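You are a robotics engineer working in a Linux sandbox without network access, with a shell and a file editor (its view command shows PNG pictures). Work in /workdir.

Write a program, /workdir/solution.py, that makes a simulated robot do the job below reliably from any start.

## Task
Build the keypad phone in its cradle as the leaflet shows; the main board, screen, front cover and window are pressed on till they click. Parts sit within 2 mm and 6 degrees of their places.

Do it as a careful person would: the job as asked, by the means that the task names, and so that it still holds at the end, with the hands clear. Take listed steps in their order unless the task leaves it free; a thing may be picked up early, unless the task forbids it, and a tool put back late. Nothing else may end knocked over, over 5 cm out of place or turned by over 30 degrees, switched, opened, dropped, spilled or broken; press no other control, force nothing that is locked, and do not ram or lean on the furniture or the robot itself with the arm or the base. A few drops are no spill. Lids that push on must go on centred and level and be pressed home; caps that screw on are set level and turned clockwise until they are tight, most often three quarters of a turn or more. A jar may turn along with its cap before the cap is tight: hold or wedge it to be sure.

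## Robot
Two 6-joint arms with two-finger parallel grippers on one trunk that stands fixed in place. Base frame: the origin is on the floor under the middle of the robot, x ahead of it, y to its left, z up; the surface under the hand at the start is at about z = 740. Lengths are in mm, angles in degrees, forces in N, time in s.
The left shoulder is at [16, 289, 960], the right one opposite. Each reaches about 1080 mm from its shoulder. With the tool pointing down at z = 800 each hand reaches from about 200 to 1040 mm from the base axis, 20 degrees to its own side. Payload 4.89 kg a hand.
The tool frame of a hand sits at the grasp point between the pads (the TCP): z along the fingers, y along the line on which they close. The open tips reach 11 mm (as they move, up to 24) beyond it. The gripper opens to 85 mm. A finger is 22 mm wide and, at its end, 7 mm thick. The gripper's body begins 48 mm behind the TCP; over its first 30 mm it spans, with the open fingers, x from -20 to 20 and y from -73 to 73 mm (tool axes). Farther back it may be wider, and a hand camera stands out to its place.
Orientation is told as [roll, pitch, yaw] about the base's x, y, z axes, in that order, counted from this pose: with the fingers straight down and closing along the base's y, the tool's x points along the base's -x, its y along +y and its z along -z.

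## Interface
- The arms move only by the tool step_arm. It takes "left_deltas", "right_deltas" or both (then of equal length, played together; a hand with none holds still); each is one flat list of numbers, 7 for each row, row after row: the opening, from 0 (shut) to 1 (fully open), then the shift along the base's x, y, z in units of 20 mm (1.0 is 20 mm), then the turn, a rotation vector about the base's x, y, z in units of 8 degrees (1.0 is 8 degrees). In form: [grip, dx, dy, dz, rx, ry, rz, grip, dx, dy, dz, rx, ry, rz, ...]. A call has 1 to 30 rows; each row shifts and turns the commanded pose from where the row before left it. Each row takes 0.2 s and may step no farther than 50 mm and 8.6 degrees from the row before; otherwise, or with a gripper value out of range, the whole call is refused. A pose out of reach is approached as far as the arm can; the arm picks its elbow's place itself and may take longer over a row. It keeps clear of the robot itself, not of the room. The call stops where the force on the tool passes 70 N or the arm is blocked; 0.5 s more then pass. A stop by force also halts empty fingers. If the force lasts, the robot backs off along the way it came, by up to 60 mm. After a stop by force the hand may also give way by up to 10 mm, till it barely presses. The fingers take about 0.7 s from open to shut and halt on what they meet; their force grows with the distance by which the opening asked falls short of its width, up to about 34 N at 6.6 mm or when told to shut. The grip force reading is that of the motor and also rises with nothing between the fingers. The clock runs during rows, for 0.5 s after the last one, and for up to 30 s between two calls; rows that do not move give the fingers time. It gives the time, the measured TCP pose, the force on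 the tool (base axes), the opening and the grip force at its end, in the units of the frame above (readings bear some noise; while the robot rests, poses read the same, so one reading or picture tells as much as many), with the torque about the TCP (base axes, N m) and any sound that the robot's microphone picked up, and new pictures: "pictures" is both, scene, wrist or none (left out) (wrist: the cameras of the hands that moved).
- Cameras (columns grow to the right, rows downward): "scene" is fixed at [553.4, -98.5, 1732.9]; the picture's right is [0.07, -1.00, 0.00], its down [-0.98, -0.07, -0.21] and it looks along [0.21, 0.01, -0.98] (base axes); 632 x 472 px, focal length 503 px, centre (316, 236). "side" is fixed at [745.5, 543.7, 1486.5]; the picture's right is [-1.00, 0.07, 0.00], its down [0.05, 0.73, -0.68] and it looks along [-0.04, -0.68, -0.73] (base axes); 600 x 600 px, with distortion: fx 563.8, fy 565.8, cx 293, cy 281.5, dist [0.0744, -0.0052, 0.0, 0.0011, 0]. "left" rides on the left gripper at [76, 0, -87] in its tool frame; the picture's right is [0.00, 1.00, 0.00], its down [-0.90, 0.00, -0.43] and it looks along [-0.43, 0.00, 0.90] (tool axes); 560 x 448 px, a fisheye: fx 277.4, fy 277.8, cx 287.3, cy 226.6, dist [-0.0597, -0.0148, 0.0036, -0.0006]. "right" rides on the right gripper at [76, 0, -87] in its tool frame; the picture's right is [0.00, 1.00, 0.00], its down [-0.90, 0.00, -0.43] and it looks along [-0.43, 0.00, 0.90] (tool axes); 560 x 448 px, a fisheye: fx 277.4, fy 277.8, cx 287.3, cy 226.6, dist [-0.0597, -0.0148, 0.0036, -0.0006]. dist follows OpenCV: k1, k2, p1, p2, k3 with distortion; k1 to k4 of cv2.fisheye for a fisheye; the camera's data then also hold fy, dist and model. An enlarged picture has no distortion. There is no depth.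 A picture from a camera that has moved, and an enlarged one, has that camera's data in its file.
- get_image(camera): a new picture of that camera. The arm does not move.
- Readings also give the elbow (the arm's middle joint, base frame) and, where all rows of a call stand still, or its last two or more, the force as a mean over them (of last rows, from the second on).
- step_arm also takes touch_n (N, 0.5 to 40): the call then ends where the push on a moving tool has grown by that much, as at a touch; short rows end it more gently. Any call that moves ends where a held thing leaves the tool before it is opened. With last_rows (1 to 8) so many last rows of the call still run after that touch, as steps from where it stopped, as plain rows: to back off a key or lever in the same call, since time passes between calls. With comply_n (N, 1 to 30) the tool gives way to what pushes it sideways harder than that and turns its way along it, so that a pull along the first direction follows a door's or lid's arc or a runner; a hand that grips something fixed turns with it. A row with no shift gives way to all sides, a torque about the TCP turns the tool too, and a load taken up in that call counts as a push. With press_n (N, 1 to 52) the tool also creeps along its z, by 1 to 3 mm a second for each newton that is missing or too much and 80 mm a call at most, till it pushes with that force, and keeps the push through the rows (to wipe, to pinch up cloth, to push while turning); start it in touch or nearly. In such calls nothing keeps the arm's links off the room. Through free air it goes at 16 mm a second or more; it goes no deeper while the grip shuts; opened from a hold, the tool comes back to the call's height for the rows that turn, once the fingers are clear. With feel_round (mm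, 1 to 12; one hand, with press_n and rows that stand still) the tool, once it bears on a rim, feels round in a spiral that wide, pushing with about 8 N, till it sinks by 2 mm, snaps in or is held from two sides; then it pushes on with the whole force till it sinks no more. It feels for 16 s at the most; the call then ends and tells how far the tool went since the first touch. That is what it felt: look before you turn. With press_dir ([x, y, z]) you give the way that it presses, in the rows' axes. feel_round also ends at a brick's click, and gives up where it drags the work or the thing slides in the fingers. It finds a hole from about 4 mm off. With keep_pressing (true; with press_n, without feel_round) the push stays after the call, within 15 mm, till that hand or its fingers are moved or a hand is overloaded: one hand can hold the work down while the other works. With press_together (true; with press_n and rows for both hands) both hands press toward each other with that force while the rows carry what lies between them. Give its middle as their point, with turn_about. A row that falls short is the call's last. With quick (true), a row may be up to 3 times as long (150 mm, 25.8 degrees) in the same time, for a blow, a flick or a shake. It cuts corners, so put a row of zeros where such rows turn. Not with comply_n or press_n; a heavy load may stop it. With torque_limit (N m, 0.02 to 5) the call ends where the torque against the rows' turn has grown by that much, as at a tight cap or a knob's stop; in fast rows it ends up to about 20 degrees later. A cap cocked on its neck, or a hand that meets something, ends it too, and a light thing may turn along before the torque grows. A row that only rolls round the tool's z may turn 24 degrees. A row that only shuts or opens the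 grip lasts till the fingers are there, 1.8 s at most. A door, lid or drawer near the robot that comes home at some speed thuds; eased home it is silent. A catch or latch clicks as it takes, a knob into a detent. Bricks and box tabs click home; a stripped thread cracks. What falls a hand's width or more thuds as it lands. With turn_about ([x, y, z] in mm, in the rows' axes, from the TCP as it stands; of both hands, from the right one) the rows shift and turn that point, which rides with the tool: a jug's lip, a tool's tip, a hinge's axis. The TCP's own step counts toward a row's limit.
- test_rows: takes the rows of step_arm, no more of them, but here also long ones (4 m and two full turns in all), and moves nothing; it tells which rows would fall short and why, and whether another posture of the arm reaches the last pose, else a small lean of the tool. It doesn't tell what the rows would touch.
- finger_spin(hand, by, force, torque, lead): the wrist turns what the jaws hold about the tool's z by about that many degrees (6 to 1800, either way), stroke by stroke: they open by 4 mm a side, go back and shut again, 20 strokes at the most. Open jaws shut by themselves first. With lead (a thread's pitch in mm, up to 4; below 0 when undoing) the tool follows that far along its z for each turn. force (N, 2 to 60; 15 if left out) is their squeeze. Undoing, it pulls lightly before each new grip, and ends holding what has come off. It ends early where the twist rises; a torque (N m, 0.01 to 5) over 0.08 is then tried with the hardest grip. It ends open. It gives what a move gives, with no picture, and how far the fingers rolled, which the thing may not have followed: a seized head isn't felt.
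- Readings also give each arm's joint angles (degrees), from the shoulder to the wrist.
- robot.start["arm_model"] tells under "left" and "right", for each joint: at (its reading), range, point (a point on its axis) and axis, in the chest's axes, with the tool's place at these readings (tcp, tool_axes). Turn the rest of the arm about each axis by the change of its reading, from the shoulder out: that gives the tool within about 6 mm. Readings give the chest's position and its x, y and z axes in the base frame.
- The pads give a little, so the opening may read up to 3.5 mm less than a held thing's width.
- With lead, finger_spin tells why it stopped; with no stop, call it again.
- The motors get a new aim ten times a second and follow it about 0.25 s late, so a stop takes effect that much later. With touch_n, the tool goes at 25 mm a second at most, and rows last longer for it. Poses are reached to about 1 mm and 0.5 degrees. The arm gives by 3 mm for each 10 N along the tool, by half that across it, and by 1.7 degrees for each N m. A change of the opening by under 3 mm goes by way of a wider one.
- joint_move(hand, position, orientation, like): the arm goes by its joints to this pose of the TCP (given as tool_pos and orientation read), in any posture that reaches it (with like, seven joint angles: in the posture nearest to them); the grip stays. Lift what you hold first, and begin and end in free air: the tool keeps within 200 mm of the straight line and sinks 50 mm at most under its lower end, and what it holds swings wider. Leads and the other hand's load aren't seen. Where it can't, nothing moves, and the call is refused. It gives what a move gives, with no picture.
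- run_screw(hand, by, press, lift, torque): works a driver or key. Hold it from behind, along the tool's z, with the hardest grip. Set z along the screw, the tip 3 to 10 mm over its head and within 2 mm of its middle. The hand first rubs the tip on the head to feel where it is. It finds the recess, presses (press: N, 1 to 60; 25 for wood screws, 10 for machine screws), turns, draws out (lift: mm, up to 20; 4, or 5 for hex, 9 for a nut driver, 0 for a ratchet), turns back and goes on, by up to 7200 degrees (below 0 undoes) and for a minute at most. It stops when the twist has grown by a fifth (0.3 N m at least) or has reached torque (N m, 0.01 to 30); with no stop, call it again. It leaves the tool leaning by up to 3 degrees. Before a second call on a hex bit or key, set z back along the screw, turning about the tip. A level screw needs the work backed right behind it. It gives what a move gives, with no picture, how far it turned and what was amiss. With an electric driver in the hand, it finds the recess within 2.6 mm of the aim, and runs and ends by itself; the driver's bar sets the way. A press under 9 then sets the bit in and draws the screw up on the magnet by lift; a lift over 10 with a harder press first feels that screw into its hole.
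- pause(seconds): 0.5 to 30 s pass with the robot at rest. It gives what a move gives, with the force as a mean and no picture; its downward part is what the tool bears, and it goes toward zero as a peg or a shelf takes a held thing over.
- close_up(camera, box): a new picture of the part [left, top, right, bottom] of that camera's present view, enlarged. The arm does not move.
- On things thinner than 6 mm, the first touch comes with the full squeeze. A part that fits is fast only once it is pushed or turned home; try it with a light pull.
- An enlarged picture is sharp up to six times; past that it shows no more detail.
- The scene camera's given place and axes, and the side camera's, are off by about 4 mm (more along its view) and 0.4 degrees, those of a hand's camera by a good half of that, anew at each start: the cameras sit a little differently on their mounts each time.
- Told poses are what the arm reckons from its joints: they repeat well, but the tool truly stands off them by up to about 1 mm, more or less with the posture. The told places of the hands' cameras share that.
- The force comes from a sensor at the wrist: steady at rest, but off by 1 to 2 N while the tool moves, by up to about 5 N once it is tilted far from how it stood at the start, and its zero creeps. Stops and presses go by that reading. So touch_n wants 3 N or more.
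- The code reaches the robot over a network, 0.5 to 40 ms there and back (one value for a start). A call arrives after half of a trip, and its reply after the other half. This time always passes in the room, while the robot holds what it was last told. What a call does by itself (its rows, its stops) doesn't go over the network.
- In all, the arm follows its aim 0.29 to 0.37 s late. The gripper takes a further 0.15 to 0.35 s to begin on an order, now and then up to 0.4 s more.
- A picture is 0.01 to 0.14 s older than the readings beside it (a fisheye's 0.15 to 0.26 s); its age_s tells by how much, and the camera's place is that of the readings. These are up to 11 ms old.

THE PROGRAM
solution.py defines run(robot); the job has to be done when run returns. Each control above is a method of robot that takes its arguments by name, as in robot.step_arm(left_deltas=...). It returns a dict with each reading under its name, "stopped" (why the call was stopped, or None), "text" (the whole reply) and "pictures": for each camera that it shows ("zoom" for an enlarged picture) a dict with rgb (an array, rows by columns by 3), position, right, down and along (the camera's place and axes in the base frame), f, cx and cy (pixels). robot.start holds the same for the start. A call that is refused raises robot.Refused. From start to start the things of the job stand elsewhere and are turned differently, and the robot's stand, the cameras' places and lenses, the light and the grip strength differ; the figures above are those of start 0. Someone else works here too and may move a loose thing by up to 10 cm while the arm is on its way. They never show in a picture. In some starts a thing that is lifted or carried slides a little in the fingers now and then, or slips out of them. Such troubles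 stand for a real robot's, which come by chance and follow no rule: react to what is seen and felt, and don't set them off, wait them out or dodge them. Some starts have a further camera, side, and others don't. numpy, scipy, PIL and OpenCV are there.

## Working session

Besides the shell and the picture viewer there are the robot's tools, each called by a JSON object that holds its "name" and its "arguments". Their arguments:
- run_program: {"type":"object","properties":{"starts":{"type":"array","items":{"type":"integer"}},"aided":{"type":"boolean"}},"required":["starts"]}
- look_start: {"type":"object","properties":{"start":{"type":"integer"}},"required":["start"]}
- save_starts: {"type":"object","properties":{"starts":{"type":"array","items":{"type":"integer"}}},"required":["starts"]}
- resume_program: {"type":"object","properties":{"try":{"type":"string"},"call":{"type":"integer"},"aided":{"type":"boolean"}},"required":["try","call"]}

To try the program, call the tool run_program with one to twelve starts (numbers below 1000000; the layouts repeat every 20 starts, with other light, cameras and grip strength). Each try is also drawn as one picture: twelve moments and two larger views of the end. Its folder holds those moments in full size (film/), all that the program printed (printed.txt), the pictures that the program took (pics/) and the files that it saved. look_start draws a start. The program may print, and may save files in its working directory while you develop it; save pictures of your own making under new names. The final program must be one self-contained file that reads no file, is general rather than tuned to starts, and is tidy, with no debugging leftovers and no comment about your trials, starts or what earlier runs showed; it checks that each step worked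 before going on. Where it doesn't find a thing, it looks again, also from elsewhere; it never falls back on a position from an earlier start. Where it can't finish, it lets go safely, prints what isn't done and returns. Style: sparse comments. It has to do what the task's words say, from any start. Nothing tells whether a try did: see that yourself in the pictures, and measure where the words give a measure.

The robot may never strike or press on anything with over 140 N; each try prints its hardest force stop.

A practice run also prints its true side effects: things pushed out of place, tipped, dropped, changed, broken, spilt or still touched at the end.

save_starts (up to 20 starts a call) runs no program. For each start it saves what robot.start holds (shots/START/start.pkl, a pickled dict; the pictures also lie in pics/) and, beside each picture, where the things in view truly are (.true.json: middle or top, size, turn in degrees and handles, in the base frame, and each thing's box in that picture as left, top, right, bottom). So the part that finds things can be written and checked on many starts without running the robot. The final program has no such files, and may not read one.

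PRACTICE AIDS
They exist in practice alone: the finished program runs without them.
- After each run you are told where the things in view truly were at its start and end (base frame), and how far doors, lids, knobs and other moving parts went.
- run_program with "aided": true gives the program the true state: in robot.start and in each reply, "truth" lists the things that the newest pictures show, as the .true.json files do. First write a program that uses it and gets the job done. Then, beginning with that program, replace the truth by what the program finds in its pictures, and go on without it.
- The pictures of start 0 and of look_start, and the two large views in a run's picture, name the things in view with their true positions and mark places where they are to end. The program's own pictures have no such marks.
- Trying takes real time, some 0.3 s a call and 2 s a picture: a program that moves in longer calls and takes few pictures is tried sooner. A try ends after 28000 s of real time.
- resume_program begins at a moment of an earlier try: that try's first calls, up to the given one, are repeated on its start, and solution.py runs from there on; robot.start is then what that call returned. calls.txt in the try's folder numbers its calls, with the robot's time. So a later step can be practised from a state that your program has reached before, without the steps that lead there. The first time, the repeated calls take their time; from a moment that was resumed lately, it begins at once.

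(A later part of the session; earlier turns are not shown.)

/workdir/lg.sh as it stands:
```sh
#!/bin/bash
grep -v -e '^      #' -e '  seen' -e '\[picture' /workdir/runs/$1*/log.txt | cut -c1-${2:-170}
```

```bash
cd /workdir && ./lg.sh 023 | grep -v -e 'locate' -e 'felt' -e 'phone: cradle' -e correction; sed -n '/DOWN main/,$p' runs/023*/log.txt | cut -c1-330
```

```text
CAL left mount [ 1.01 -1.4  -2.22 -0.   -0.37 -0.15] pose [690.58   9.8  751.61 -89.87  -0.    -0.  ] median 0.091
CAL right mount [ 0.77 -2.17 -0.86  0.    0.23 -0.04] pose [690.04   9.54 750.82 -89.94  -0.01   0.  ] median 0.113
PART back shell
  open fingers 0.97 [  0.67   0.41 -21.89   0.1   -0.1   -0.3 ] 
  in hand 0.96 [-0.32  0.15 -0.01 -0.09  0.14 -0.05] w 50.0 8.8
  DOWN back shell False [-0.11  0.28  0.39 -0.11  0.05 -0.04] F [ 0.   0.  -0.1]
  TAP back shell 0.5
  INSPECT back shell 0.93 0.93 [-0.3   0.42 -0.06]
PART battery
  open fingers 0.85 [   0.08    0.24  -24.89 -179.88   -0.1    -0.  ] 
  in hand 0.84 [-0.16 -0.09 -0.    0.11  0.26 -0.47] w 34.0 8.8
  phone: back shell 0.88 [-0.04 -0.05 -0.    0.04]
  DOWN battery False [-0.12 -0.09  3.2   0.11 -0.06 -0.23] F [0.4 0.3 0.9]
  TAP battery 0.5
  phone: back shell 0.89 [-0.05  0.08 -0.    0.01]
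  INSPECT battery 0.91 0.93 [-0.22 -0.21  0.01]
PART vibration motor
  seek vibration motor 0.96 [666.69 252.27 748.8  -97.04   0.     0.  ]
  open fingers 0.92 [  0.32   0.06 -25.94   0.19  -0.2    0.1 ] 
  in hand 0.94 [ 0.17  0.16  0.   -0.01  0.01 -0.01] w 6.8 28.9
  phone: back shell 0.89 [-0.05 -0.04 -0.   -0.01]
  DOWN vibration motor False [ 0.16 -0.14  2.94  0.12 -0.09  0.29] F [-0.2 -0.2  0.1]
  TAP vibration motor 0.64
  phone: back shell 0.91 [-0.11  0.07 -0.    0.02]
  INSPECT vibration motor 1.0 0.52 [ 0.06 -0.07  0.24]
PART loudspeaker
  seek loudspeaker 0.93 [671.01 290.4  749.36 -97.5    0.     0.  ]
  open fingers 0.98 [ -0.22   0.07 -23.78  -0.1    0.2   -0.  ] 
  in hand 1.0 [ 0.17  0.15  0.   -0.   -0.08  0.03] w 18.1 7.1
  phone: back shell 0.9 [ 0.17  0.05 -0.   -0.03]
  DOWN loudspeaker False [ 0.1  -0.09  5.   -0.08  0.02  0.03] F [-0.3 -0.1  0.4]
  TAP loudspeaker 0.7
  phone: back shell 0.91 [-0.03 -0.29 -0.   -0.04]
  INSPECT loudspeaker 0.92 0.58 [-0.39  0.38  0.  ]
PART torch lamp
  seek torch lamp 0.92 [621.56 296.31 746.87 -97.26   0.     0.  ]
  open fingers 0.83 [ -0.43   0.06 -25.48 -90.04   0.2   -0.  ] 
  in hand 1.0 [ 0.54  0.19  0.    0.    0.02 -0.01] w 5.9 30.9
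  phone: back shell 0.88 [-0.18  0.28  0.   -0.02]
  DOWN torch lamp False [ 0.18  0.11  3.3  -0.17 -0.11  0.18] F [-0.8 -0.2  1. ]
  TAP torch lamp 0.5
  phone: back shell 0.95 [ 0.8  -0.13  0.    0.02]
  INSPECT torch lamp 0.98 0.94 [-0.23 -0.15  1.3 ]
PART camera
  seek camera 0.85 [661.72 211.95 748.73 -97.47  -0.     0.  ]
  open fingers 0.81 [  2.07  -0.03 -26.09  -0.7    0.2   -0.  ] 
  in hand 0.88 [ 0.46  0.18 -0.    0.03  0.05 -0.01] w 11.1 9.4
  phone: back shell 0.89 [ 0.22 -0.16  0.   -0.02]
  DOWN camera False [-0.3   0.17  3.49  0.02  0.05  0.19] F [-0.3  0.3  0.2]
  TAP camera 0.3
  phone: back shell 0.97 [-0.19 -0.68 -0.    0.07]
  INSPECT camera 1.0 0.93 [-0.26 -0.28  0.45]
PART main board
  open fingers 0.94 [ -0.02   0.36 -19.69 179.98  -0.1    0.  ] 
  in hand 0.83 [ 0.36 -0.11  0.01 -0.15 -0.45 -1.83] w 44.8 7.7
  phone: back shell 0.77 [-0.12  0.04  0.    0.04]
TROUBLE the left arm did not get there (stopped in row 7 (left hand): the held thing left the tool; the commanded pose is now the measured one)
  seek main board 0.91 [690.47   9.47 760.42 -89.88   0.     0.  ]
PART main board
  open fingers 0.91 [  0.06   0.4  -19.38   0.09   0.    -0.  ] 
  in hand 0.92 [-0.07  0.14 -0.    0.08  0.07 -0.18] w 44.8 7.6
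  phone: back shell 0.42 [ 0.08  0.03 -0.    0.  ]
  DOWN main board False [-0.01  0.01  1.1   0.01 -0.03  0.32] F [ 0.3  0.  -0.3]
  before press 0.4 False
        TEXT []
  press 8 0.1 [-1.3  0.3  7.6] False
        TEXT []
  press 14 -0.1 [-0.6 -0.6 13.6] False
        TEXT []
  press 20 -0.4 [-2.   2.2 19.9] False
        TEXT []
  press 28 -0.6 [-4.6  1.4 28. ] False
        TEXT []
  press 36 -0.7 [-6.9  2.6 36. ] False
        TEXT []
  press 45 -0.8 [-8.9  3.8 44.4] False
        TEXT []
  press 52 -0.9 [-10.5   4.7  50.4] False
TROUBLE the left arm did not get there (it fell short)
  DOWN main board False [-0.01  0.01  1.1   0.01 -0.03  0.32] F [ 0.3  0.  -0.3]
      #243 l t=446.1 n=3 at [690.1   9.5 779.3 -89.9  -0.1   0.5] err [-0.   0.   0.2  0.  -0.   0.3] F [ 0.3 -0.4  0. ] o=46.5 w=47.5 g=0.1   
      #244 l t=447.7 n=5 at [690.1   9.7 793.2 -89.9  -0.1   0.5] err [-0.   0.2  0.1  0.  -0.   0.3] F [-0.6  0.2 -0.7] o=46.5 w=47.5 g=0.1   
      #245 l t=449.3 n=5 at [690.2  -2.7 792.2 -89.9  -0.2   0.2] err [-0.1 -0.2  0.3  0.  -0.2  0.2] F [-0.2  0.   0.4] o=0.0 w=0.0 g=25.6   
      #246 l t=452.2 n=14 at [690.5  -2.9 784.3 -89.8  -0.1   0.2] err [ 0.2 -0.4  4.4  0.1 -0.1  0.2] F [-0.2  0.2  1.1] o=0.0 w=0.0 g=22.0 {'touch_n': 3.0} stopped in row 12 (left hand): the force on the tool changed by as much as was asked; the commanded pose now l {'stopped in row 12 (left hand)': "the force on the tool chan
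  before press 0.4 False
      #247 l t=454.0 n=6 at [690.8  -3.1 784.  -89.8  -0.2   0.3] err [ 0.5 -0.6 -0.3  0.1 -0.2  0.3] F [-1.3  0.3  7.6] o=0.0 w=0.0 g=22.0 {'press_n': 8}  
        TEXT []
  press 8 0.1 [-1.3  0.3  7.6] False
      #248 l t=455.7 n=6 at [690.8  -2.9 783.8 -89.8  -0.3   0.4] err [ 0.5 -0.4 -0.2  0.1 -0.3  0.4] F [-0.6 -0.6 13.6] o=0.0 w=0.0 g=22.4 {'press_n': 14}  
        TEXT []
  press 14 -0.1 [-0.6 -0.6 13.6] False
      #249 l t=457.5 n=6 at [690.9  -3.3 783.5 -89.8  -0.2   0.5] err [ 0.6 -0.8 -0.3  0.1 -0.2  0.5] F [-2.   2.2 19.9] o=0.0 w=0.0 g=21.4 {'press_n': 20}  
        TEXT []
  press 20 -0.4 [-2.   2.2 19.9] False
      #250 l t=459.3 n=6 at [690.9  -3.3 783.3 -89.8  -0.3   0.5] err [ 0.6 -0.8 -0.2  0.1 -0.3  0.5] F [-4.6  1.4 28. ] o=0.0 w=0.0 g=22.3 {'press_n': 28}  
        TEXT []
  press 28 -0.6 [-4.6  1.4 28. ] False
      #251 l t=461.1 n=6 at [690.9  -3.3 783.2 -89.8  -0.2   0.6] err [ 0.6 -0.8 -0.1  0.1 -0.2  0.6] F [-6.9  2.6 36. ] o=0.0 w=0.0 g=22.5 {'press_n': 36}  
        TEXT []
  press 36 -0.7 [-6.9  2.6 36. ] False
      #252 l t=462.9 n=6 at [690.9  -3.3 783.1 -89.8  -0.2   0.6] err [ 0.6 -0.8 -0.1  0.1 -0.2  0.6] F [-8.9  3.8 44.4] o=0.0 w=0.0 g=22.4 {'press_n': 45}  
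        TEXT []
  press 45 -0.8 [-8.9  3.8 44.4] False
      #253 l t=464.7 n=6 at [690.9  -3.4 783.  -89.8  -0.2   0.7] err [ 0.6 -0.9 -0.1  0.1 -0.2  0.7] F [-10.5   4.7  50.4] o=0.0 w=0.0 g=22.3 {'press_n': 52}  
        TEXT []
  press 52 -0.9 [-10.5   4.7  50.4] False
      #254 l t=466.0 n=4 at [691.   -3.4 783.2 -89.8  -0.2   0.6] err [ 0.7 -0.9 -7.8  0.1 -0.2  0.6] F [-6.2  2.4 36.2] o=0.0 w=0.0 g=22.0   
      #255 l t=467.2 n=3 at [691.1  -3.4 783.2 -89.8  -0.2   0.6] err [ 0.8 -0.9 -7.8  0.1 -0.2  0.6] F [-6.3  2.5 36.1] o=0.0 w=0.0 g=21.9   
TROUBLE the left arm did not get there (it fell short)
      #256 l t=468.8 n=5 at [690.8  -2.9 783.9 -89.8  -0.2   0.3] err [ -0.3   0.5 -14.3   0.    0.   -0.3] F [ 1.1 -0.9  6.6] o=0.0 w=0.0 g=21.7   
      #257 l t=470.0 n=3 at [690.6  -2.4 783.9 -89.8  -0.2   0.3] err [ -0.5   1.  -14.3   0.    0.   -0.3] F [ 0.6 -0.6  6.5] o=0.0 w=0.0 g=21.9   
      #258 l t=474.6 n=20 at [429.2 469.9 976.6  -0.4   0.2  -0.3] err [-0.9 -0.4 -3.4 -0.4  0.2 -0.3] F [ 0.1  0.  -0.6] o=85.0 w=84.8 g=0.0   
      #259 l t=475.8 n=3 at [429.3 470.  976.6  -0.4   0.2  -0.3] err [-0.8 -0.3 -3.4 -0.4  0.2 -0.3] F [ 0.2 -0.2 -0.7] o=85.0 w=84.8 g=0.1   
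```

```bash
cd /workdir && ls && wc -l parts/* && cat build.py ed.py lg.sh && cat parts/a_geom.py parts/b_parts.py
```

```text
base0.py
build.py
bundle.py
bundle2.py
cal6.pkl
dev.py
dims.py
ed.py
fitdev.py
lg.sh
m1.py
m2.py
m3.py
m4.py
m5.py
m6.py
mkx.py
mont.py
off.py
parts
pics
runs
shelldims.py
shellfit.pkl
shellfit2.pkl
shots
show.py
solution.py
src.py
start0
t1.py
t2.py
t3.py
t4.py
t5.py
t6.py
t7.py
v
x_collect.py
x_grip.py
x_grip3.py
x_move.py
x_tmp.py
   87 parts/a_geom.py
  129 parts/b_parts.py
  234 parts/c_vision.py
  194 parts/d_arm.py
  328 parts/e_job.py
  972 total
"""build.py [dev|final] [main file]: joins parts/*.py into src.py and solution.py"""
import sys,glob,re
mode=sys.argv[1] if len(sys.argv)>1 else 'dev'
files=sorted(glob.glob('/workdir/parts/*.py'))
s=''.join(open(f).read() for f in files)
open('/workdir/src.py','w').write(s)
for extra in sys.argv[2:]: s+='\n\n'+open(extra).read()
if mode=='final':
    s=re.sub(r'#DEV\{.*?#DEV\}\n','',s,flags=re.S)
    s=''.join(l for l in s.splitlines(True) if '#DEV' not in l)
    s=re.sub(r'\n{4,}','\n\n\n',s).rstrip()+'\n'
if mode!='src': open('/workdir/solution.py','w').write(s)
def sub(f,a,b,n=1):
    f={'A':'parts/a_geom.py','B':'parts/b_parts.py','C':'parts/c_vision.py','D':'parts/d_arm.py','J':'parts/e_job.py'}.get(f,f)
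    s=open('/workdir/'+f).read(); assert a in s,(f,a); open('/workdir/'+f,'w').write(s.replace(a,b,n))
#!/bin/bash
grep -v -e '^      #' -e '  seen' -e '\[picture' /workdir/runs/$1*/log.txt | cut -c1-${2:-170}
"""Builds the keypad phone in its cradle, guided by the hand cameras and by touch."""
from dataclasses import dataclass
from operator import itemgetter

import cv2
import numpy as np
from scipy.spatial.transform import Rotation
import pickle, time  #DEV

TABLE = 740.0
CAMERA = np.array([-76.0, 0.0, 87.0])  # in the hand frame: z up, y along the closing line

first = itemgetter(0)


# ---------------------------------------------------------------- geometry

def frame(x=0.0, y=0.0, z=0.0, yaw=0.0, pitch=0.0, roll=0.0):
    pose = np.eye(4)
    pose[:3, :3] = Rotation.from_euler('xyz', [roll, pitch, yaw], degrees=True).as_matrix()
    pose[:3, 3] = x, y, z
    return pose


def apply(pose, points):
    return np.asarray(points, float) @ pose[:3, :3].T + pose[:3, 3]


def between(a, b):
    return np.linalg.inv(a) @ b


def yaw_of(pose):
    return np.degrees(np.arctan2(pose[1, 0], pose[0, 0]))


def tilt_of(pose):
    return np.degrees(np.arccos(min(1.0, pose[2, 2])))


def level(pose):
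    return frame(*pose[:3, 3], yaw_of(pose))


def raised(pose, height):
    return frame(z=height) @ pose


def wrap(angle, period=360.0):
    return (angle + period / 2) % period - period / 2


def tip_length(width):
    """How far the fingertips reach below the TCP at this opening."""
    return np.sqrt(57.2 ** 2 - (width / 2 - 5.5) ** 2) - 32.95


# An edge point is x, y, z, its outward normal, facing and contrast. Facing 1 counts only where
# the normal points to the camera, -1 where it points away. Contrast 1 is brighter inside.

def rect(x, y, z, length, width, radius=0.0, facing=0, contrast=0, sides='xXyY', step=None):
    step = step or np.clip(np.sqrt(length * width) / 9, 1.0, 4.0)
    points = []
    for side in sides:
        nx, ny = {'x': (-1, 0), 'X': (1, 0), 'y': (0, -1), 'Y': (0, 1)}[side]
        half = (width if nx else length) / 2 - max(radius, 0.4)
        count = max(1, round(2 * half / step))
        for t in ((np.arange(count) + 0.5) / count * 2 - 1) * half:
            points.append([nx * length / 2 + abs(ny) * t, ny * width / 2 + abs(nx) * t, nx, ny])
    count = int(radius * 1.6 / step) if len(sides) == 4 else 0
    for angle in (np.arange(4 * count) + 0.5) * np.pi / 2 / max(count, 1):
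        c, s = np.cos(angle), np.sin(angle)
        points.append([np.sign(c) * (length / 2 - radius) + radius * c,
                       np.sign(s) * (width / 2 - radius) + radius * s, c, s])
    return np.array([[x + u, y + v, z, nx, ny, facing, contrast] for u, v, nx, ny in points])


def disc(x, y, z, radius, count, facing=0, contrast=0):
    angles = np.arange(count) * 2 * np.pi / count
    return np.array([[x + radius * c, y + radius * s, z, c, s, facing, contrast]
                     for c, s in zip(np.cos(angles), np.sin(angles))])


def block(length, width, height, radius):
    return [rect(0, 0, height, length, width, radius), rect(0, 0, 0, length, width, radius, facing=1)]


# ---------------------------------------------------------------- the parts

@dataclass(eq=False)
class Part:
    """Measures are in the part's frame: x to the phone's top end, z up from its underside."""
    name: str
    size: tuple
    outline: list         # edges that show from afar
    detail: list          # edges that show from close by
    colours: list         # x, y, z and colour of patches that tell it from other things
    host: object = None   # the part that it sits on, at seat
    seat: tuple = (0, 0, 0)
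    grip: tuple = (0, 0)  # width between the fingers, height of their tips
    turn: float = 0       # 0: the fingers close along y, 90: along x
    shift: float = 0      # along x, from its middle to that of the fingers
    hover: float = 8      # height over the seat at which it is lined up
    drop: float = 0.5     # height at which it is let go, before the fingers meet a rim
    period: float = 360   # it looks the same after this turn
    feel: tuple = None    # a flat spot at which to feel its height
    presses: tuple = ()   # where it is pressed on: x, y, z, opening and turn of the fingers

    def __post_init__(self):
        self.edges = np.concatenate(self.outline + self.detail)
        self.outline = np.concatenate(self.outline)
        self.radius = np.hypot(*self.size[:2]) / 2
        self.small = self.radius < 15
        self.turning = 0.02 if self.period < 5 else 3.0  # how far a fit may turn it
        self.feel = self.feel or (0, 0, self.size[2])

    def box(self, pose, margin=0.6):
        x, y, z = self.size
        return pose, (-x / 2 - margin, -y / 2 - margin, 0), (x / 2 + margin, y / 2 + margin, z)

    def surround(self, pose, margin):
        return apply(pose, rect(0, 0, self.size[2] / 2, *np.add(self.size[:2], 2 * margin), step=4)[:, :3])

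    def covers(self, pose, point, margin=0.0):
        return (np.abs(apply(np.linalg.inv(pose), point)[:2]) < np.array(self.size[:2]) / 2 + margin).all()


THIRDS = (-1, 0, 1)

CRADLE = Part(
    'cradle', (156, 76, 0), [rect(0, 0, 0, 156, 76, 5.2)],
    [disc(x, 0, 1.5, 3.4, 10) for x in (-71.1, 71.1)],
    [(x, y, 0, 'tan') for x in (-66, 0, 66) for y in (-31, 31)], period=180)
SHELL = Part(
    'back shell', (118, 50, 5.7),
    [rect(0, 0, 4.2, 118.4, 50.25, 8.1), disc(38.7, 0, 1.5, 3, 14, contrast=-1), disc(19.1, -8, 3.9, 9.35, 20)],
    [rect(0, 0, 5.7, 111.6, 43.5, 4.8), rect(0, 0, 5.7, 114, 45.8, 6), disc(19.1, -8, 3.9, 10.5, 20),
     *[disc(19.1 + 4 * i, 4 * j - 8, 1.5, 0.65, 4, contrast=-1) for i in THIRDS for j in THIRDS],
     *[disc(52.1 * i, 15.1 * i, 6.8, 2.35, 10) for i in (-1, 1)]],
    [(-35, 0, 1.5, 'blue'), (-10, 0, 1.5, 'blue'), (38, 13, 1.5, 'blue'), (38, -13, 1.5, 'blue')],
    CRADLE, grip=(50, 1.3), feel=(-12, 0, 1.5))
BATTERY = Part(
    'battery', (53, 34, 5),
    [*block(53, 34, 5, 1), rect(23.04, 0, 5, 6, 32.5, contrast=-1, sides='x', step=2)],
    [rect(23.04, 0, 5, 6, 32.5, contrast=-1, sides='XyY', step=1.5)],
    [(0, 14.5, 5, 'yellow'), (0, -14.5, 5, 'yellow'), (23, 11, 5, 'black'), (23, -11, 5, 'black'),
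     (23, 0, 5, 'gold')],
    SHELL, (-21.5, 0, 1.5), (34, 1.8), drop=2.7)
MOTOR = Part(
    'vibration motor', (14, 7, 4.76), [*block(14, 7, 4.76, 1.1), rect(0, 0, 4.76, 9.13, 4.16)], [],
    [(5.8, 0, 4.76, 'red'), (-5.8, 0, 4.76, 'red'), (0, 0, 4.76, 'grey')],
    SHELL, (19, 13, 1.5), (7, 1.5), drop=2.7, period=180)
SPEAKER = Part(
    'loudspeaker', (18.1, 18.1, 4.7),
    [disc(0, 0, 2.86, 9.05, 28), disc(0, 0, 0, 9.05, 28, facing=1), disc(0, 0, 4.7, 5.65, 24, contrast=1)], [],
    [(7.6, 0, 2.9, 'black'), (-7.6, 0, 2.9, 'black'), (0, 7.6, 2.9, 'black'), (0, -7.6, 2.9, 'black'),
     (0, 0, 4.7, 'grey')],
    SHELL, (19.1, -8, 1.5), (18.1, -0.2), drop=4.6, period=1)
TORCH = Part(
    'torch lamp', (6.1, 13, 4.7), [*block(6.1, 13, 4.7, 1), disc(0, 0, 4.7, 2.09, 12)], [],
    [(0, 0, 4.7, 'yellow'), (0, 4.5, 4.7, 'grey'), (0, -4.5, 4.7, 'grey')],
    SHELL, (51, 0, 1.5), (6.1, 1.5), turn=90, drop=2.9, period=180)
LENS = Part(
    'camera', (11, 11, 5), [*block(11, 11, 5, 0.66), rect(0, 0, 5, 7.15, 7.15)], [],
    [(x, y, 5, 'gold') for x in (-2, 2) for y in (-2, 2)],
    SHELL, (38.7, 0, 1.5), (11, 1.8), shift=-1.7, drop=3.3, period=90)
BOARD = Part(
    'main board', (112, 45, 2.9),
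    [rect(0, 0, 1.2, 112, 45, 5.7),
     *[disc(x, 12.04 * j, 1.2, 2.52, 6, contrast=1) for x in (-43.14, -35.62, -28.1, -20.58, -7.53) for j in THIRDS]],
    [disc(51.77 * i, -15 * i, 1.2, 1.57, 8) for i in (-1, 1)],
    [(52, 11, 1.2, 'green'), (-31.9, 6, 1.2, 'green'), (-31.9, -6, 1.2, 'green'), (-28.1, 0, 1.2, 'yellow')],
    SHELL, (0, 0, 7.1), (45, -2), drop=0.9, feel=(18, 0, 1.2), presses=[(12, 0, 1.2, 0, 0)])
SCREEN = Part(
    'screen', (46, 36, 3.2),
    [*block(46, 36, 3.2, 0.6), rect(2.49, 0, 3.2, 37.47, 32.36), rect(-20.31, 0, 3.2, 5.29, 22.3, step=2)], [],
    [(-20.3, 6, 3.2, 'orange'), (-20.3, -6, 3.2, 'orange')],
    BOARD, (24.2, 0, 1.2), (36, 0), drop=2, presses=[(0, 0, 3.2, 0, 0)])
MIC = Part(
    'microphone', (5.08, 12, 3), [*block(5.08, 12, 3, 1.6), disc(0, 0, 3, 1.54, 12, contrast=-1)], [],
    [(0, 3.8, 3, 'orange'), (0, -3.8, 3, 'orange')],
    BOARD, (-52.3, -4, 1.2), (12, -0.3), drop=2.3, period=180)
EARPIECE = Part(
    'earpiece', (5.67, 14.1, 2.75), [*block(5.67, 14.1, 2.75, 1.6), rect(0, 0, 2.75, 2.97, 10.2, contrast=1)], [],
    [(0, 6.1, 2.75, 'black'), (0, -6.1, 2.75, 'black'), (0, 0, 2.75, 'grey')],
    BOARD, (52.1, 0, 1.2), (14.1, -0.5), shift=7.3, drop=3.4, period=180)
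CALL_KEYS = Part(
    'call keypad', (13, 40, 5.56),
    [*block(13, 40, 2.7, 1.6), disc(0, 0, 5.56, 3.03, 14, contrast=-1),
     *[rect(0, 12.6 * j, 5.56, 10.15, 10.93 if j else 13.14, 3, step=1.7) for j in THIRDS]], [],
    [(0, 12.6, 5.56, 'green'), (0, -12.6, 5.56, 'red'), (0, 0, 5.56, 'black')],
    BOARD, (-7.7, 0, 1.2), (40, -0.4), shift=-3, drop=2.4)
NUMBER_KEYS = Part(
    'number keypad', (31.7, 39.9, 5.45),
    [*block(31.7, 39.9, 2.65, 1.6),
     *[rect(0.62 + 7.33 * (i - 1.5), 12 * j, 5.45, 6.96, 11.62, 1.5, contrast=1, step=3)
       for i in range(4) for j in THIRDS]], [],
    [(x, y, 5.45, 'grey') for x in (-10, 11) for y in (-15.5, 15.5)],
    BOARD, (-32, 0, 1.2), (39.9, -0.4), drop=2.4)
COVER = Part(
    'front cover', (118, 50, 9.2),
    [rect(0, 0, 9.2, 118, 50, 8.1), rect(-24.33, 0, 9.2, 44.6, 37, 1), rect(25.93, 0, 9.2, 37, 31.9, 1),
     rect(53.04, 0, 9.2, 1.7, 12.2, contrast=-1, step=1.5)],
    [rect(0, 0, 0, 118, 50, 8.1, facing=1)],
    [(-53, 10, 9.2, 'red'), (-53, -10, 9.2, 'red'), (53, 14, 9.2, 'red'), (53, -14, 9.2, 'red')],
    SHELL, (0, 0, 4.2), (50, 3.5), hover=13, feel=(-24, 21.7, 9.2), presses=[(0, 0, 9.9, 38, 0)])
WINDOW = Part(
    'window', (46, 40, 1.5),
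    [rect(0, 0, 0, 46, 40, contrast=-1), rect(0, 0, 0, 38.5, 32.44, contrast=1)], [],
    [(21.1, 0, 1.5, 'black'), (-21.1, 0, 1.5, 'black'), (0, 18.1, 1.5, 'black'), (0, -18.1, 1.5, 'black')],
    COVER, (25.8, 0, 9.2), (40, -1.6), drop=2.6, period=180, presses=[(0, 0, 1.5, 0, 0)])

ORDER = [SHELL, BATTERY, MOTOR, SPEAKER, TORCH, LENS, BOARD, SCREEN, MIC, EARPIECE, CALL_KEYS, NUMBER_KEYS,
         COVER, WINDOW]
```

```bash
cd /workdir && cat parts/c_vision.py parts/d_arm.py
```

```text
# ---------------------------------------------------------------- vision

class View:
    """An enlarged picture of a hand camera, placed by the hand's pose and the camera's mount."""

    def __init__(self, picture, hand, width, mount):
        self.image = cv2.GaussianBlur(picture['rgb'].astype(np.float32), (0, 0), 0.8)
        self.focal = picture['f']
        self.centre = np.array([picture['cx'], picture['cy']])
        self.hand = hand
        u, _, v = np.linalg.svd([picture['right'], picture['down'], picture['along']])
        self.axes_in_hand = u @ v @ hand[:3, :3]
        self.set_mount(mount)
        slope = np.linalg.norm(self.image[::3, 1:] - self.image[::3, :-1], axis=2)
        self.noise = max(0.5, float(np.median(slope)))
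        tip, gap = tip_length(width), width / 2
        self.boxes = [(hand, (-22, -75, 44), (22, 75, 90))]
        for side in (hand, hand @ frame(yaw=180)):
            self.boxes += [(side, (-12, gap - 0.5, -tip - 0.5), (12, gap + 11, 18)),
                           (side, (-20, gap + 2, 10), (20, 75, 44))]

    def set_mount(self, mount):
        self.eye = apply(self.hand, CAMERA + mount[:3])
        self.axes = self.axes_in_hand @ (self.hand @ frame(0, 0, 0, *mount[3:]))[:3, :3].T

    def project(self, points):
        v = (points - self.eye) @ self.axes.T
        return self.centre + self.focal * v[..., :2] / np.maximum(v[..., 2:], 1.0)

    def pixel_size(self, point):
        return np.linalg.norm(point - self.eye) / self.focal

    def sample(self, pixels, image=None):
        pixels = pixels.astype(np.float32)
        return cv2.remap(self.image if image is None else image, pixels[..., 0], pixels[..., 1],
                         cv2.INTER_LINEAR, borderMode=cv2.BORDER_REPLICATE)

    def shows(self, points, boxes=(), margin=3):
        """Which points lie in the picture, with neither the fingers nor these boxes before them."""
        pixels = self.project(points)
        free = ((pixels > margin) & (pixels < np.array(self.image.shape[1::-1]) - margin)).all(1)
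        for pose, low, high in (*self.boxes, *boxes):
            inverse = np.linalg.inv(pose)
            eye = apply(inverse, self.eye)
            ray = apply(inverse, points) - eye + 1e-9
            a, b = (low - eye) / ray, (high - eye) / ray
            enter, leave = np.minimum(a, b).max(1), np.maximum(a, b).min(1)
            free &= (enter > leave) | (enter > 1) | (leave < 0)
        return free


def facing_edges(view, edges, pose):
    points = apply(pose, edges[:, :3])
    normals = edges[:, 3:5] @ pose[:3, :2].T
    sight = view.eye - points
    towards = (normals * sight).sum(1) / np.linalg.norm(sight, axis=1)
    keep = (edges[:, 5] == 0) | (edges[:, 5] * towards > np.where(edges[:, 5] > 0, 0.08, 0.0))
    return edges[keep], points[keep], normals[keep]


def match_edges(view, edges, pose, reach, boxes=()):
    """For each visible model point, the nearest strong edge across it within reach (mm)."""
    edges, points, normals = facing_edges(view, edges, pose)
    size = view.pixel_size(pose[:3, 3])
    span = max(2.0, reach / size)
    keep = view.shows(points, boxes, span + 4)
    if not keep.any():
        return np.zeros((0, 3)), np.zeros((0, 2)), np.zeros((0, 2)), np.zeros(0)
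    edges, points, normals = edges[keep], points[keep], normals[keep]
    pixels = view.project(points)
    along = view.project(points + 0.1 * np.cross(pose[:3, 2], normals)) - pixels
    along /= np.linalg.norm(along, axis=1)[:, None]
    across = np.c_[-along[:, 1], along[:, 0]]
    steps = np.arange(-np.ceil(span) - 1, np.ceil(span) + 1.1, 0.5)
    line = pixels[:, None] + steps[None, :, None] * across[:, None]
    profile = sum(view.sample(line + k * along[:, None]) for k in (-1.5, 0, 1.5)) / 3
    change = profile[:, 2:] - profile[:, :-2]
    slope = np.linalg.norm(change, axis=2)
    slope[edges[:, 6:7] * change.sum(2) > 0] = 0
    before, here, after, steps = slope[:, :-2], slope[:, 1:-1], slope[:, 2:], steps[2:-2]
    merit = np.sqrt(here) * np.exp(-1.4 * (steps / span) ** 2)
    merit *= (here > before) & (here >= after) & (here > 1.0 + 1.5 * view.noise)
    at = np.arange(len(points)), merit.argmax(1)
    bend = np.minimum(before[at] - 2 * here[at] + after[at], -1e-6)
    offset = steps[at[1]] + 0.25 * np.clip((before[at] - after[at]) / bend, -1, 1)
    found = merit[at] > 0
    misses = np.where(found, offset * size, np.inf)
    return edges[found, :3], (pixels + offset[:, None] * across)[found], across[found] * size, misses


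def edge_errors(view, match, pose):
    model, pixels, across, _ = match
    return ((view.project(apply(pose, model)) - pixels) * across).sum(1)


def improve(errors, x, sigma, scale):
    """Robust Gauss-Newton steps on errors(x), with a prior about zero of spread sigma."""
    for _ in range(3):
        r = errors(x)
        jacobian = np.stack([(errors(x + 1e-3 * e) - r) / 1e-3 for e in np.eye(len(x))], 1)
        weighted = jacobian.T / (1 + (r / scale) ** 2) / 0.25 ** 2
        x = x - np.linalg.solve(weighted @ jacobian + np.diag(sigma ** -2.0), weighted @ r + x / sigma ** 2)
    return x


def fit(view, edges, guess, sigma, reach=1.5, boxes=()):
    """The pose at which the edges lie on the picture's, and the share of them that do."""
    size = view.pixel_size(guess[:3, 3])
    x, sigma = np.zeros(6), np.array(sigma, float)
    least = max(0.3, 2 * size)
    for r in (*np.geomspace(max(reach, least), least, 4), least):
        match = match_edges(view, edges, guess @ frame(*x), r, boxes)
        x = improve(lambda x: edge_errors(view, match, guess @ frame(*x)), x, sigma, r / 4)
    pose = guess @ frame(*x)
    return pose, agreement(view, edges, pose, boxes)


def agreement(view, edges, pose, boxes=()):
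    size = view.pixel_size(pose[:3, 3])
    misses = match_edges(view, edges, pose, max(0.4, 2 * size), boxes)[3]
    return np.sum(np.abs(misses) < max(0.2, size)) / max(len(misses), 15)


def search(view, edges, middle, radius, yaws, cell, count=4):
    """Level poses within radius of middle (a pose's origin) at which the edges match best."""
    top = middle[2] + np.median(edges[:, 2])
    border = int(np.linalg.norm(edges[:, :2], axis=1).max() / cell + 8 / cell + 2)
    inner = 2 * int(radius / cell) + 1
    axis = (np.arange(inner + 2 * border) - inner // 2 - border) * cell
    grid = np.stack(np.broadcast_arrays(middle[0] + axis[None], middle[1] + axis[:, None], top), -1)
    blur = 0.4 * cell / view.pixel_size(middle)
    flat = view.sample(view.project(grid), cv2.GaussianBlur(view.image, (0, 0), max(blur, 0.3)))
    slopes = cv2.Sobel(flat, -1, 1, 0) / 8 + 1j * cv2.Sobel(flat, -1, 0, 1) / 8
    energy = (np.abs(slopes) ** 2).sum(2) + (3.0 + 2 * view.noise) ** 2
    unsigned = (slopes ** 2).sum(2) / energy
    signed = slopes.sum(2) / np.sqrt(3 * energy)
    signed *= np.abs(unsigned) / (np.abs(signed) + 0.1)
    turns = np.exp(-2j * np.pi * np.arange(24) / 24)
    maps = [[cv2.GaussianBlur(field.real.astype(np.float32), (0, 0), 0.7) for field in fields]
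            for fields in ((unsigned * t ** 2 for t in turns), (-signed * t for t in turns))]
    best, best_yaw = np.full((inner, inner), -1, np.float32), np.zeros((inner, inner))
    for yaw in yaws:
        seen, points, normals = facing_edges(view, edges, frame(*middle, yaw))
        points = view.eye + (points - view.eye) * (top - view.eye[2]) / (points[:, 2:] - view.eye[2])
        cells = np.clip(np.round((points - middle)[:, :2] / cell).astype(int) + border, 0, 2 * border)
        bins = np.round(np.arctan2(normals[:, 1], normals[:, 0]) * 12 / np.pi + 12 * (seen[:, 6] < 0))
        score = np.zeros_like(best)
        for (u, v), k, contrast in zip(cells, bins.astype(int) % 24, seen[:, 6]):
            score += maps[int(contrast != 0)][k][v:v + inner, u:u + inner]
        score /= len(cells)
        best_yaw[score > best] = yaw
        best = np.maximum(best, score)
    poses = []
    for _ in range(count):
        v, u = np.unravel_index(best.argmax(), best.shape)
        if best[v, u] > 0.15:
            poses.append(frame(*grid[v + border, u + border, :2], middle[2], best_yaw[v, u]))
        cv2.circle(best, (int(u), int(v)), 5, -1, -1)
    return poses


COLOURS = {  # ranges of hue, saturation and value
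    'red': (-20, 15, 0.22, 1, 0.2, 2), 'orange': (14, 38, 0.22, 1, 0.3, 2), 'yellow': (34, 85, 0.12, 1, 0.35, 2),
    'gold': (25, 85, 0.12, 1, 0.1, 2), 'tan': (28, 65, 0.12, 0.7, 0.3, 2), 'green': (95, 195, 0.14, 1, 0.12, 2), 'blue': (200, 255, 0.12, 1, 0.1, 2),
    'grey': (-60, 300, 0, 0.25, 0.45, 2), 'black': (-60, 300, 0, 0.6, 0, 0.52), 'dull': (-60, 300, 0, 0.22, 0, 2)}


def coloured(view, points, names):
    hsv = cv2.cvtColor(view.sample(view.project(points)[None]) / 255, cv2.COLOR_RGB2HSV)[0]
    hsv[:, 0] = wrap(hsv[:, 0] - 120) + 120
    ranges = np.array([COLOURS[name] for name in names])
    return ((hsv >= ranges[:, ::2]) & (hsv <= ranges[:, 1::2])).all(1)


def crispness(view, edges, pose, boxes=()):
    """How clearly the picture has edges along the model's, from 0 to 1."""
    edges, points, normals = facing_edges(view, edges, pose)
    step = max(0.15, view.pixel_size(pose[:3, 3]))
    seen = view.shows(points, boxes)
    across, along = (np.diff(view.sample(view.project(np.stack([points - step * d, points + step * d]))), axis=0)[0]
                     for d in (normals, np.cross(pose[:3, 2], normals)))
    across[edges[:, 6] * across.sum(1) > 0] = 0
    across, along = (across ** 2).sum(1), (along ** 2).sum(1)
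    return ((across - along) / (across + along + (5 + 4 * view.noise) ** 2))[seen].sum() / max(seen.sum(), len(seen) / 3)


def likeness(view, part, pose):
    points = apply(pose, [patch[:3] for patch in part.colours])
    right = coloured(view, points, [patch[3] for patch in part.colours])[view.shows(points)]
    shape = max(0.0, crispness(view, part.outline, pose)) * agreement(view, part.outline, pose)
    return np.sqrt(shape) * (right.mean() ** 1.5 if len(right) else 0.0)


def on_bench(view, part, pose):
    """The share of bare mat or kit board round a part; the leaflet's drawings have little."""
    ring = apply(pose, rect(0, 0, -4, part.size[0] + 16, part.size[1] + 16, step=6)[:, :3])
    return np.mean(coloured(view, ring, ['green']) | coloured(view, ring, ['dull']))


def spot(view, part, guess, radius, turn=180.0, height=None, taken=None, lean=False):
    """Likeness and pose of the best match within radius and turn of the guess.

    With taken, the places of other parts, it must lie apart from these on the bench. With lean, it may lie aslant.
    """
    cell = max(1.1 * view.pixel_size(guess[:3, 3]), min(part.radius / 35, radius / 8), radius / 150)
    turn = min(turn, part.period / 2)
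    yaws = yaw_of(guess) + np.linspace(-turn, turn, 2 * int(np.radians(turn) * part.radius / cell / 1.2) + 1)
    sigma = (3, 3, height or part.radius / 40, part.turning, 0.01, 0.01)
    poses = search(view, part.outline, guess[:3, 3], radius, yaws, cell, 2 if taken is None else 6)
    if turn > 90:
        poses += [pose @ frame(yaw=180) for pose in poses]
    best = 0.0, guess
    for pose in poses:
        if any(other.covers(place, pose[:3, 3]) for other, place in (taken or {}).items()):
            continue
        pose = fit(view, part.outline, pose, sigma, 2 * cell)[0]
        score = likeness(view, part, pose)
        if lean and not part.small and score < 0.8:
            aslant = fit(view, part.edges, pose, (3, 3, 5, 3, 8, 8), 3.0)[0]
            score, pose = max((score, pose), (likeness(view, part, aslant) - 0.1, aslant), key=first)
        if taken is not None:
            score *= min(1.0, on_bench(view, part, pose) + 0.35)
        if score > best[0]:
            best = score, pose
    return best


def pin_down(view, part, guess, radius, turn, height, lean=False):
    """A coarse search, then a fine one that tells neighbouring edges apart."""
    coarse = spot(view, part, guess, radius, turn, height, lean=lean)
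    guess = frame(*coarse[1][:2, 3], guess[2, 3], yaw_of(coarse[1]))
    return max(coarse, spot(view, part, guess, 3.5, 3, height, lean=lean), key=first)


# ---------------------------------------------------------------- the arms

class Trouble(Exception):
    """A step did not work; it may be tried again."""


CRUISE = 806.0  # TCP height at which fingers and load clear all that lies on the bench


def numbers(pose):
    roll, pitch, yaw = Rotation.from_matrix(pose[:3, :3]).as_euler('xyz', degrees=True)
    return np.array([*pose[:3, 3], yaw, pitch, roll])


class Arm:
    """Aims and readings are x, y, z, yaw, pitch and roll of the TCP."""

    def __init__(self, robot, name):
        self.robot, self.name = robot, name
        self.shoulder = np.array(robot.start['arm_model'][name]['point'][0][:2]) + robot.start['chest position'][:2]
        self.lens = robot.start['pictures'][name]
        self.mount = np.zeros(6)
        self.cradle = None  # as this arm reckons it
        self.parked = False
        self.opening = 85.0
        self.held = None    # the pose of the part in the hand
        self.read(robot.start)
        self.aim = self.measured.copy()

    def read(self, reply):
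        self.reply = reply
        self.measured = np.r_[reply[self.name + '_tool_pos'], reply[self.name + '_orientation'][::-1]]
        self.pose = frame(*self.measured)
        self.width = reply[self.name + '_grip_width']
        self.force = np.array(reply[self.name + '_force'])

    @property
    def tip_height(self):
        return self.measured[2] - tip_length(self.width)

    @property
    def gripping(self):
        return self.opening > 0 and self.width > self.opening + 1.5 and self.reply[self.name + '_grasp_force'] > 2.5

    def spare_reach(self, point):
        span = 100 + np.sqrt(817.0 ** 2 - (max(point[2], CRUISE) - 718) ** 2)
        return np.hypot(span, 127) - np.linalg.norm(point[:2] - self.shoulder)

    def within_reach(self, pose, margin=15):
        pose = pose.copy()
        inward = self.shoulder - pose[:2, 3]
        pose[:2, 3] += inward / np.linalg.norm(inward) * max(0, margin - self.spare_reach(pose[:3, 3]))
        return pose

    def play(self, aims, **options):
        """Runs one row for each aim; returns why it stopped, if it did."""
        self.parked = False
        for start in range(0, len(aims), 30):
            rows = []
            for aim in aims[start:start + 30]:
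                step = np.round(aim - self.aim, 1)
                turn = frame(*self.aim + step)[:3, :3] @ frame(*self.aim)[:3, :3].T
                rows += [np.clip((self.opening + 0.4) / 85, 0, 1) if self.opening else 0, *step[:3] / 20,
                         *Rotation.from_matrix(turn).as_rotvec(degrees=True) / 8]
                self.aim = self.aim + step
            self.read(self.robot.step_arm(**{self.name + '_deltas': [float(v) for v in rows]}, **options))
            trace(self, len(rows) // 7, options)  #DEV
            if self.reply['stopped']:
                return self.reply['stopped']
        return None

    def wait(self, rows=2, **options):
        return self.play([self.aim] * rows, **options)

    def follow(self, aims):
        stop = self.play([*aims, aims[-1], aims[-1]])
        if not stop and np.abs(self.measured - self.aim).max() > 1.2:
            stop = self.wait(3)
        miss = self.measured - self.aim
        if stop or np.abs(miss).max() > 3.0:
            self.aim = self.measured.copy()
            raise Trouble(f'the {self.name} arm did not get there ({stop or "it fell short"})')
        self.aim = self.aim + np.where(np.abs(miss) > 0.9, 0.7, 0.12) * miss

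    def move(self, *poses, step=45.0):
        aims = [self.aim]
        for goal in map(numbers, poses):
            leg = goal - aims[-1]
            count = int(max(np.linalg.norm(leg[:3]) / step, np.abs(leg[3:]).sum() / 8.2)) + 1
            aims += list(np.linspace(aims[-1], goal, count + 1)[1:])
        self.follow(aims[1:])

    def travel(self, pose, opening=None):
        """Goes up, across and down; the fingers open or shut on the way."""
        here = frame(*self.aim)
        top = max(CRUISE, here[2, 3], pose[2, 3])
        self.opening = self.opening if opening is None else opening
        self.move(raised(here, top - here[2, 3]), raised(pose, top - pose[2, 3]), pose)

    def settle(self, pose, tolerance):
        """The arm stops anywhere in its dead band, so it comes at the pose anew until it is close."""
        goal, tolerance = numbers(pose), np.array(tolerance, float)
        for attempt in range(25):
            off = np.abs(self.measured - goal) > tolerance * 1.04 ** attempt
            if not off.any():
                break
            sign = (-1) ** attempt
            away = goal + off * (2.4 + attempt * 0.37 % 1.2) * np.array([sign, sign, 1, sign / 2, sign / 2, sign / 2])
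            self.follow([away, *np.linspace(away, goal, 4)])

    def lower(self, depth, force=3.0, step=1.0):
        """Goes down by depth at most; tells whether it met something."""
        aims = np.linspace(self.aim, self.aim - [0, 0, depth, 0, 0, 0], int(depth / step) + 2)[1:]
        stop = self.play([*aims, aims[-1]], touch_n=force)
        if stop:
            self.aim[2] = self.measured[2]
        return bool(stop)

    def push(self, force, aims):
        stop = self.play(aims, press_n=force)
        self.aim[2] = self.measured[2]
        return stop

    @property
    def clicked(self):
        return 'click' in self.reply['text']

    def rise(self, height):
        self.move(raised(frame(*self.aim), height), step=6.0)

    def set_opening(self, opening):
        self.opening = opening
        self.wait(3)

    def park(self):
        if not self.parked:
            self.travel(frame(self.shoulder[0] + 370, self.shoulder[1] * 1.12, TABLE + 240), 85.0)
            self.parked = True

    def look(self, points):
        """An enlarged picture that takes in these points."""
        down = np.array([0.9025, 0, 0.4306])
        v = apply(np.linalg.inv(self.pose), points) - CAMERA - self.mount[:3]
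        v = v @ np.array([(0, 1, 0), down, np.cross((0, 1, 0), down)]).T
        off_axis = np.linalg.norm(v[:, :2], axis=1) + 1e-9
        angle = np.arctan2(off_axis, v[:, 2])
        bent = angle * np.polyval([*self.lens['dist'][::-1], 1], angle ** 2)
        pixels = self.lens['f'] * v[:, :2] * (bent / off_axis)[:, None] + (self.lens['cx'], self.lens['cy'])
        limits = np.array(self.lens['rgb'].shape[1::-1])
        half = np.clip(np.ptp(pixels, axis=0) / 2 + 3, 40, limits / 2)
        middle = np.clip((pixels.min(0) + pixels.max(0)) / 2, half, limits - half)
        box = [int(v) for v in (*(middle - half), *(middle + half))]
        picture = self.robot.close_up(camera=self.name, box=box)['pictures']['zoom']
        keep(picture, self, box)  #DEV
        return View(picture, self.pose, self.width, self.mount)


def around(point, radius):
    return point + radius * disc(0, 0, 0, 1, 12)[:, :3]


#DEV{
SHOTS = []
TAG = ['']
CALLS = [0]


def log(*a):
    with open('log.txt', 'a') as f:
        print(*a, file=f)


def keep(picture, arm, box):
    CALLS[0] += 1
    m = {k: v for k, v in picture.items() if k != 'rgb'}
    m.update(png=cv2.imencode('.png', picture['rgb'])[1], hand=arm.pose, w=arm.width, mount=arm.mount.copy(), arm=arm.name, tag=TAG[0], box=box)
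    SHOTS.append(m)
    log(f'    [picture {len(SHOTS) - 1} {TAG[0]} box {box} f {picture["f"]}]')


def trace(arm, rows, options):
    CALLS[0] += 1
    r = arm.reply
    extra = {k: v for k, v in r.items() if k not in ('text', 'pictures', 'stopped', 't') and not k.startswith(('left', 'right', 'chest', 'truth'))}
    log(f'      #{CALLS[0]} {arm.name[0]} t={r["t"]:.1f} n={rows} at', np.round(arm.measured, 1), 'err', np.round(arm.measured - arm.aim, 1), 'F', arm.force, f'o={arm.opening:.1f} w={arm.width} g={r[arm.name + "_grasp_force"]}', options or '', (r['stopped'] or '')[:110], extra or '')
    if 'press_n' in options: log('        TEXT', [l for l in r['text'].splitlines() if not l.startswith(('left', 'right', 'chest', 't:'))])


def dump():
    pickle.dump(SHOTS, open('shots.pkl', 'wb'))


np.set_printoptions(suppress=True, linewidth=250, precision=2)
#DEV}
```

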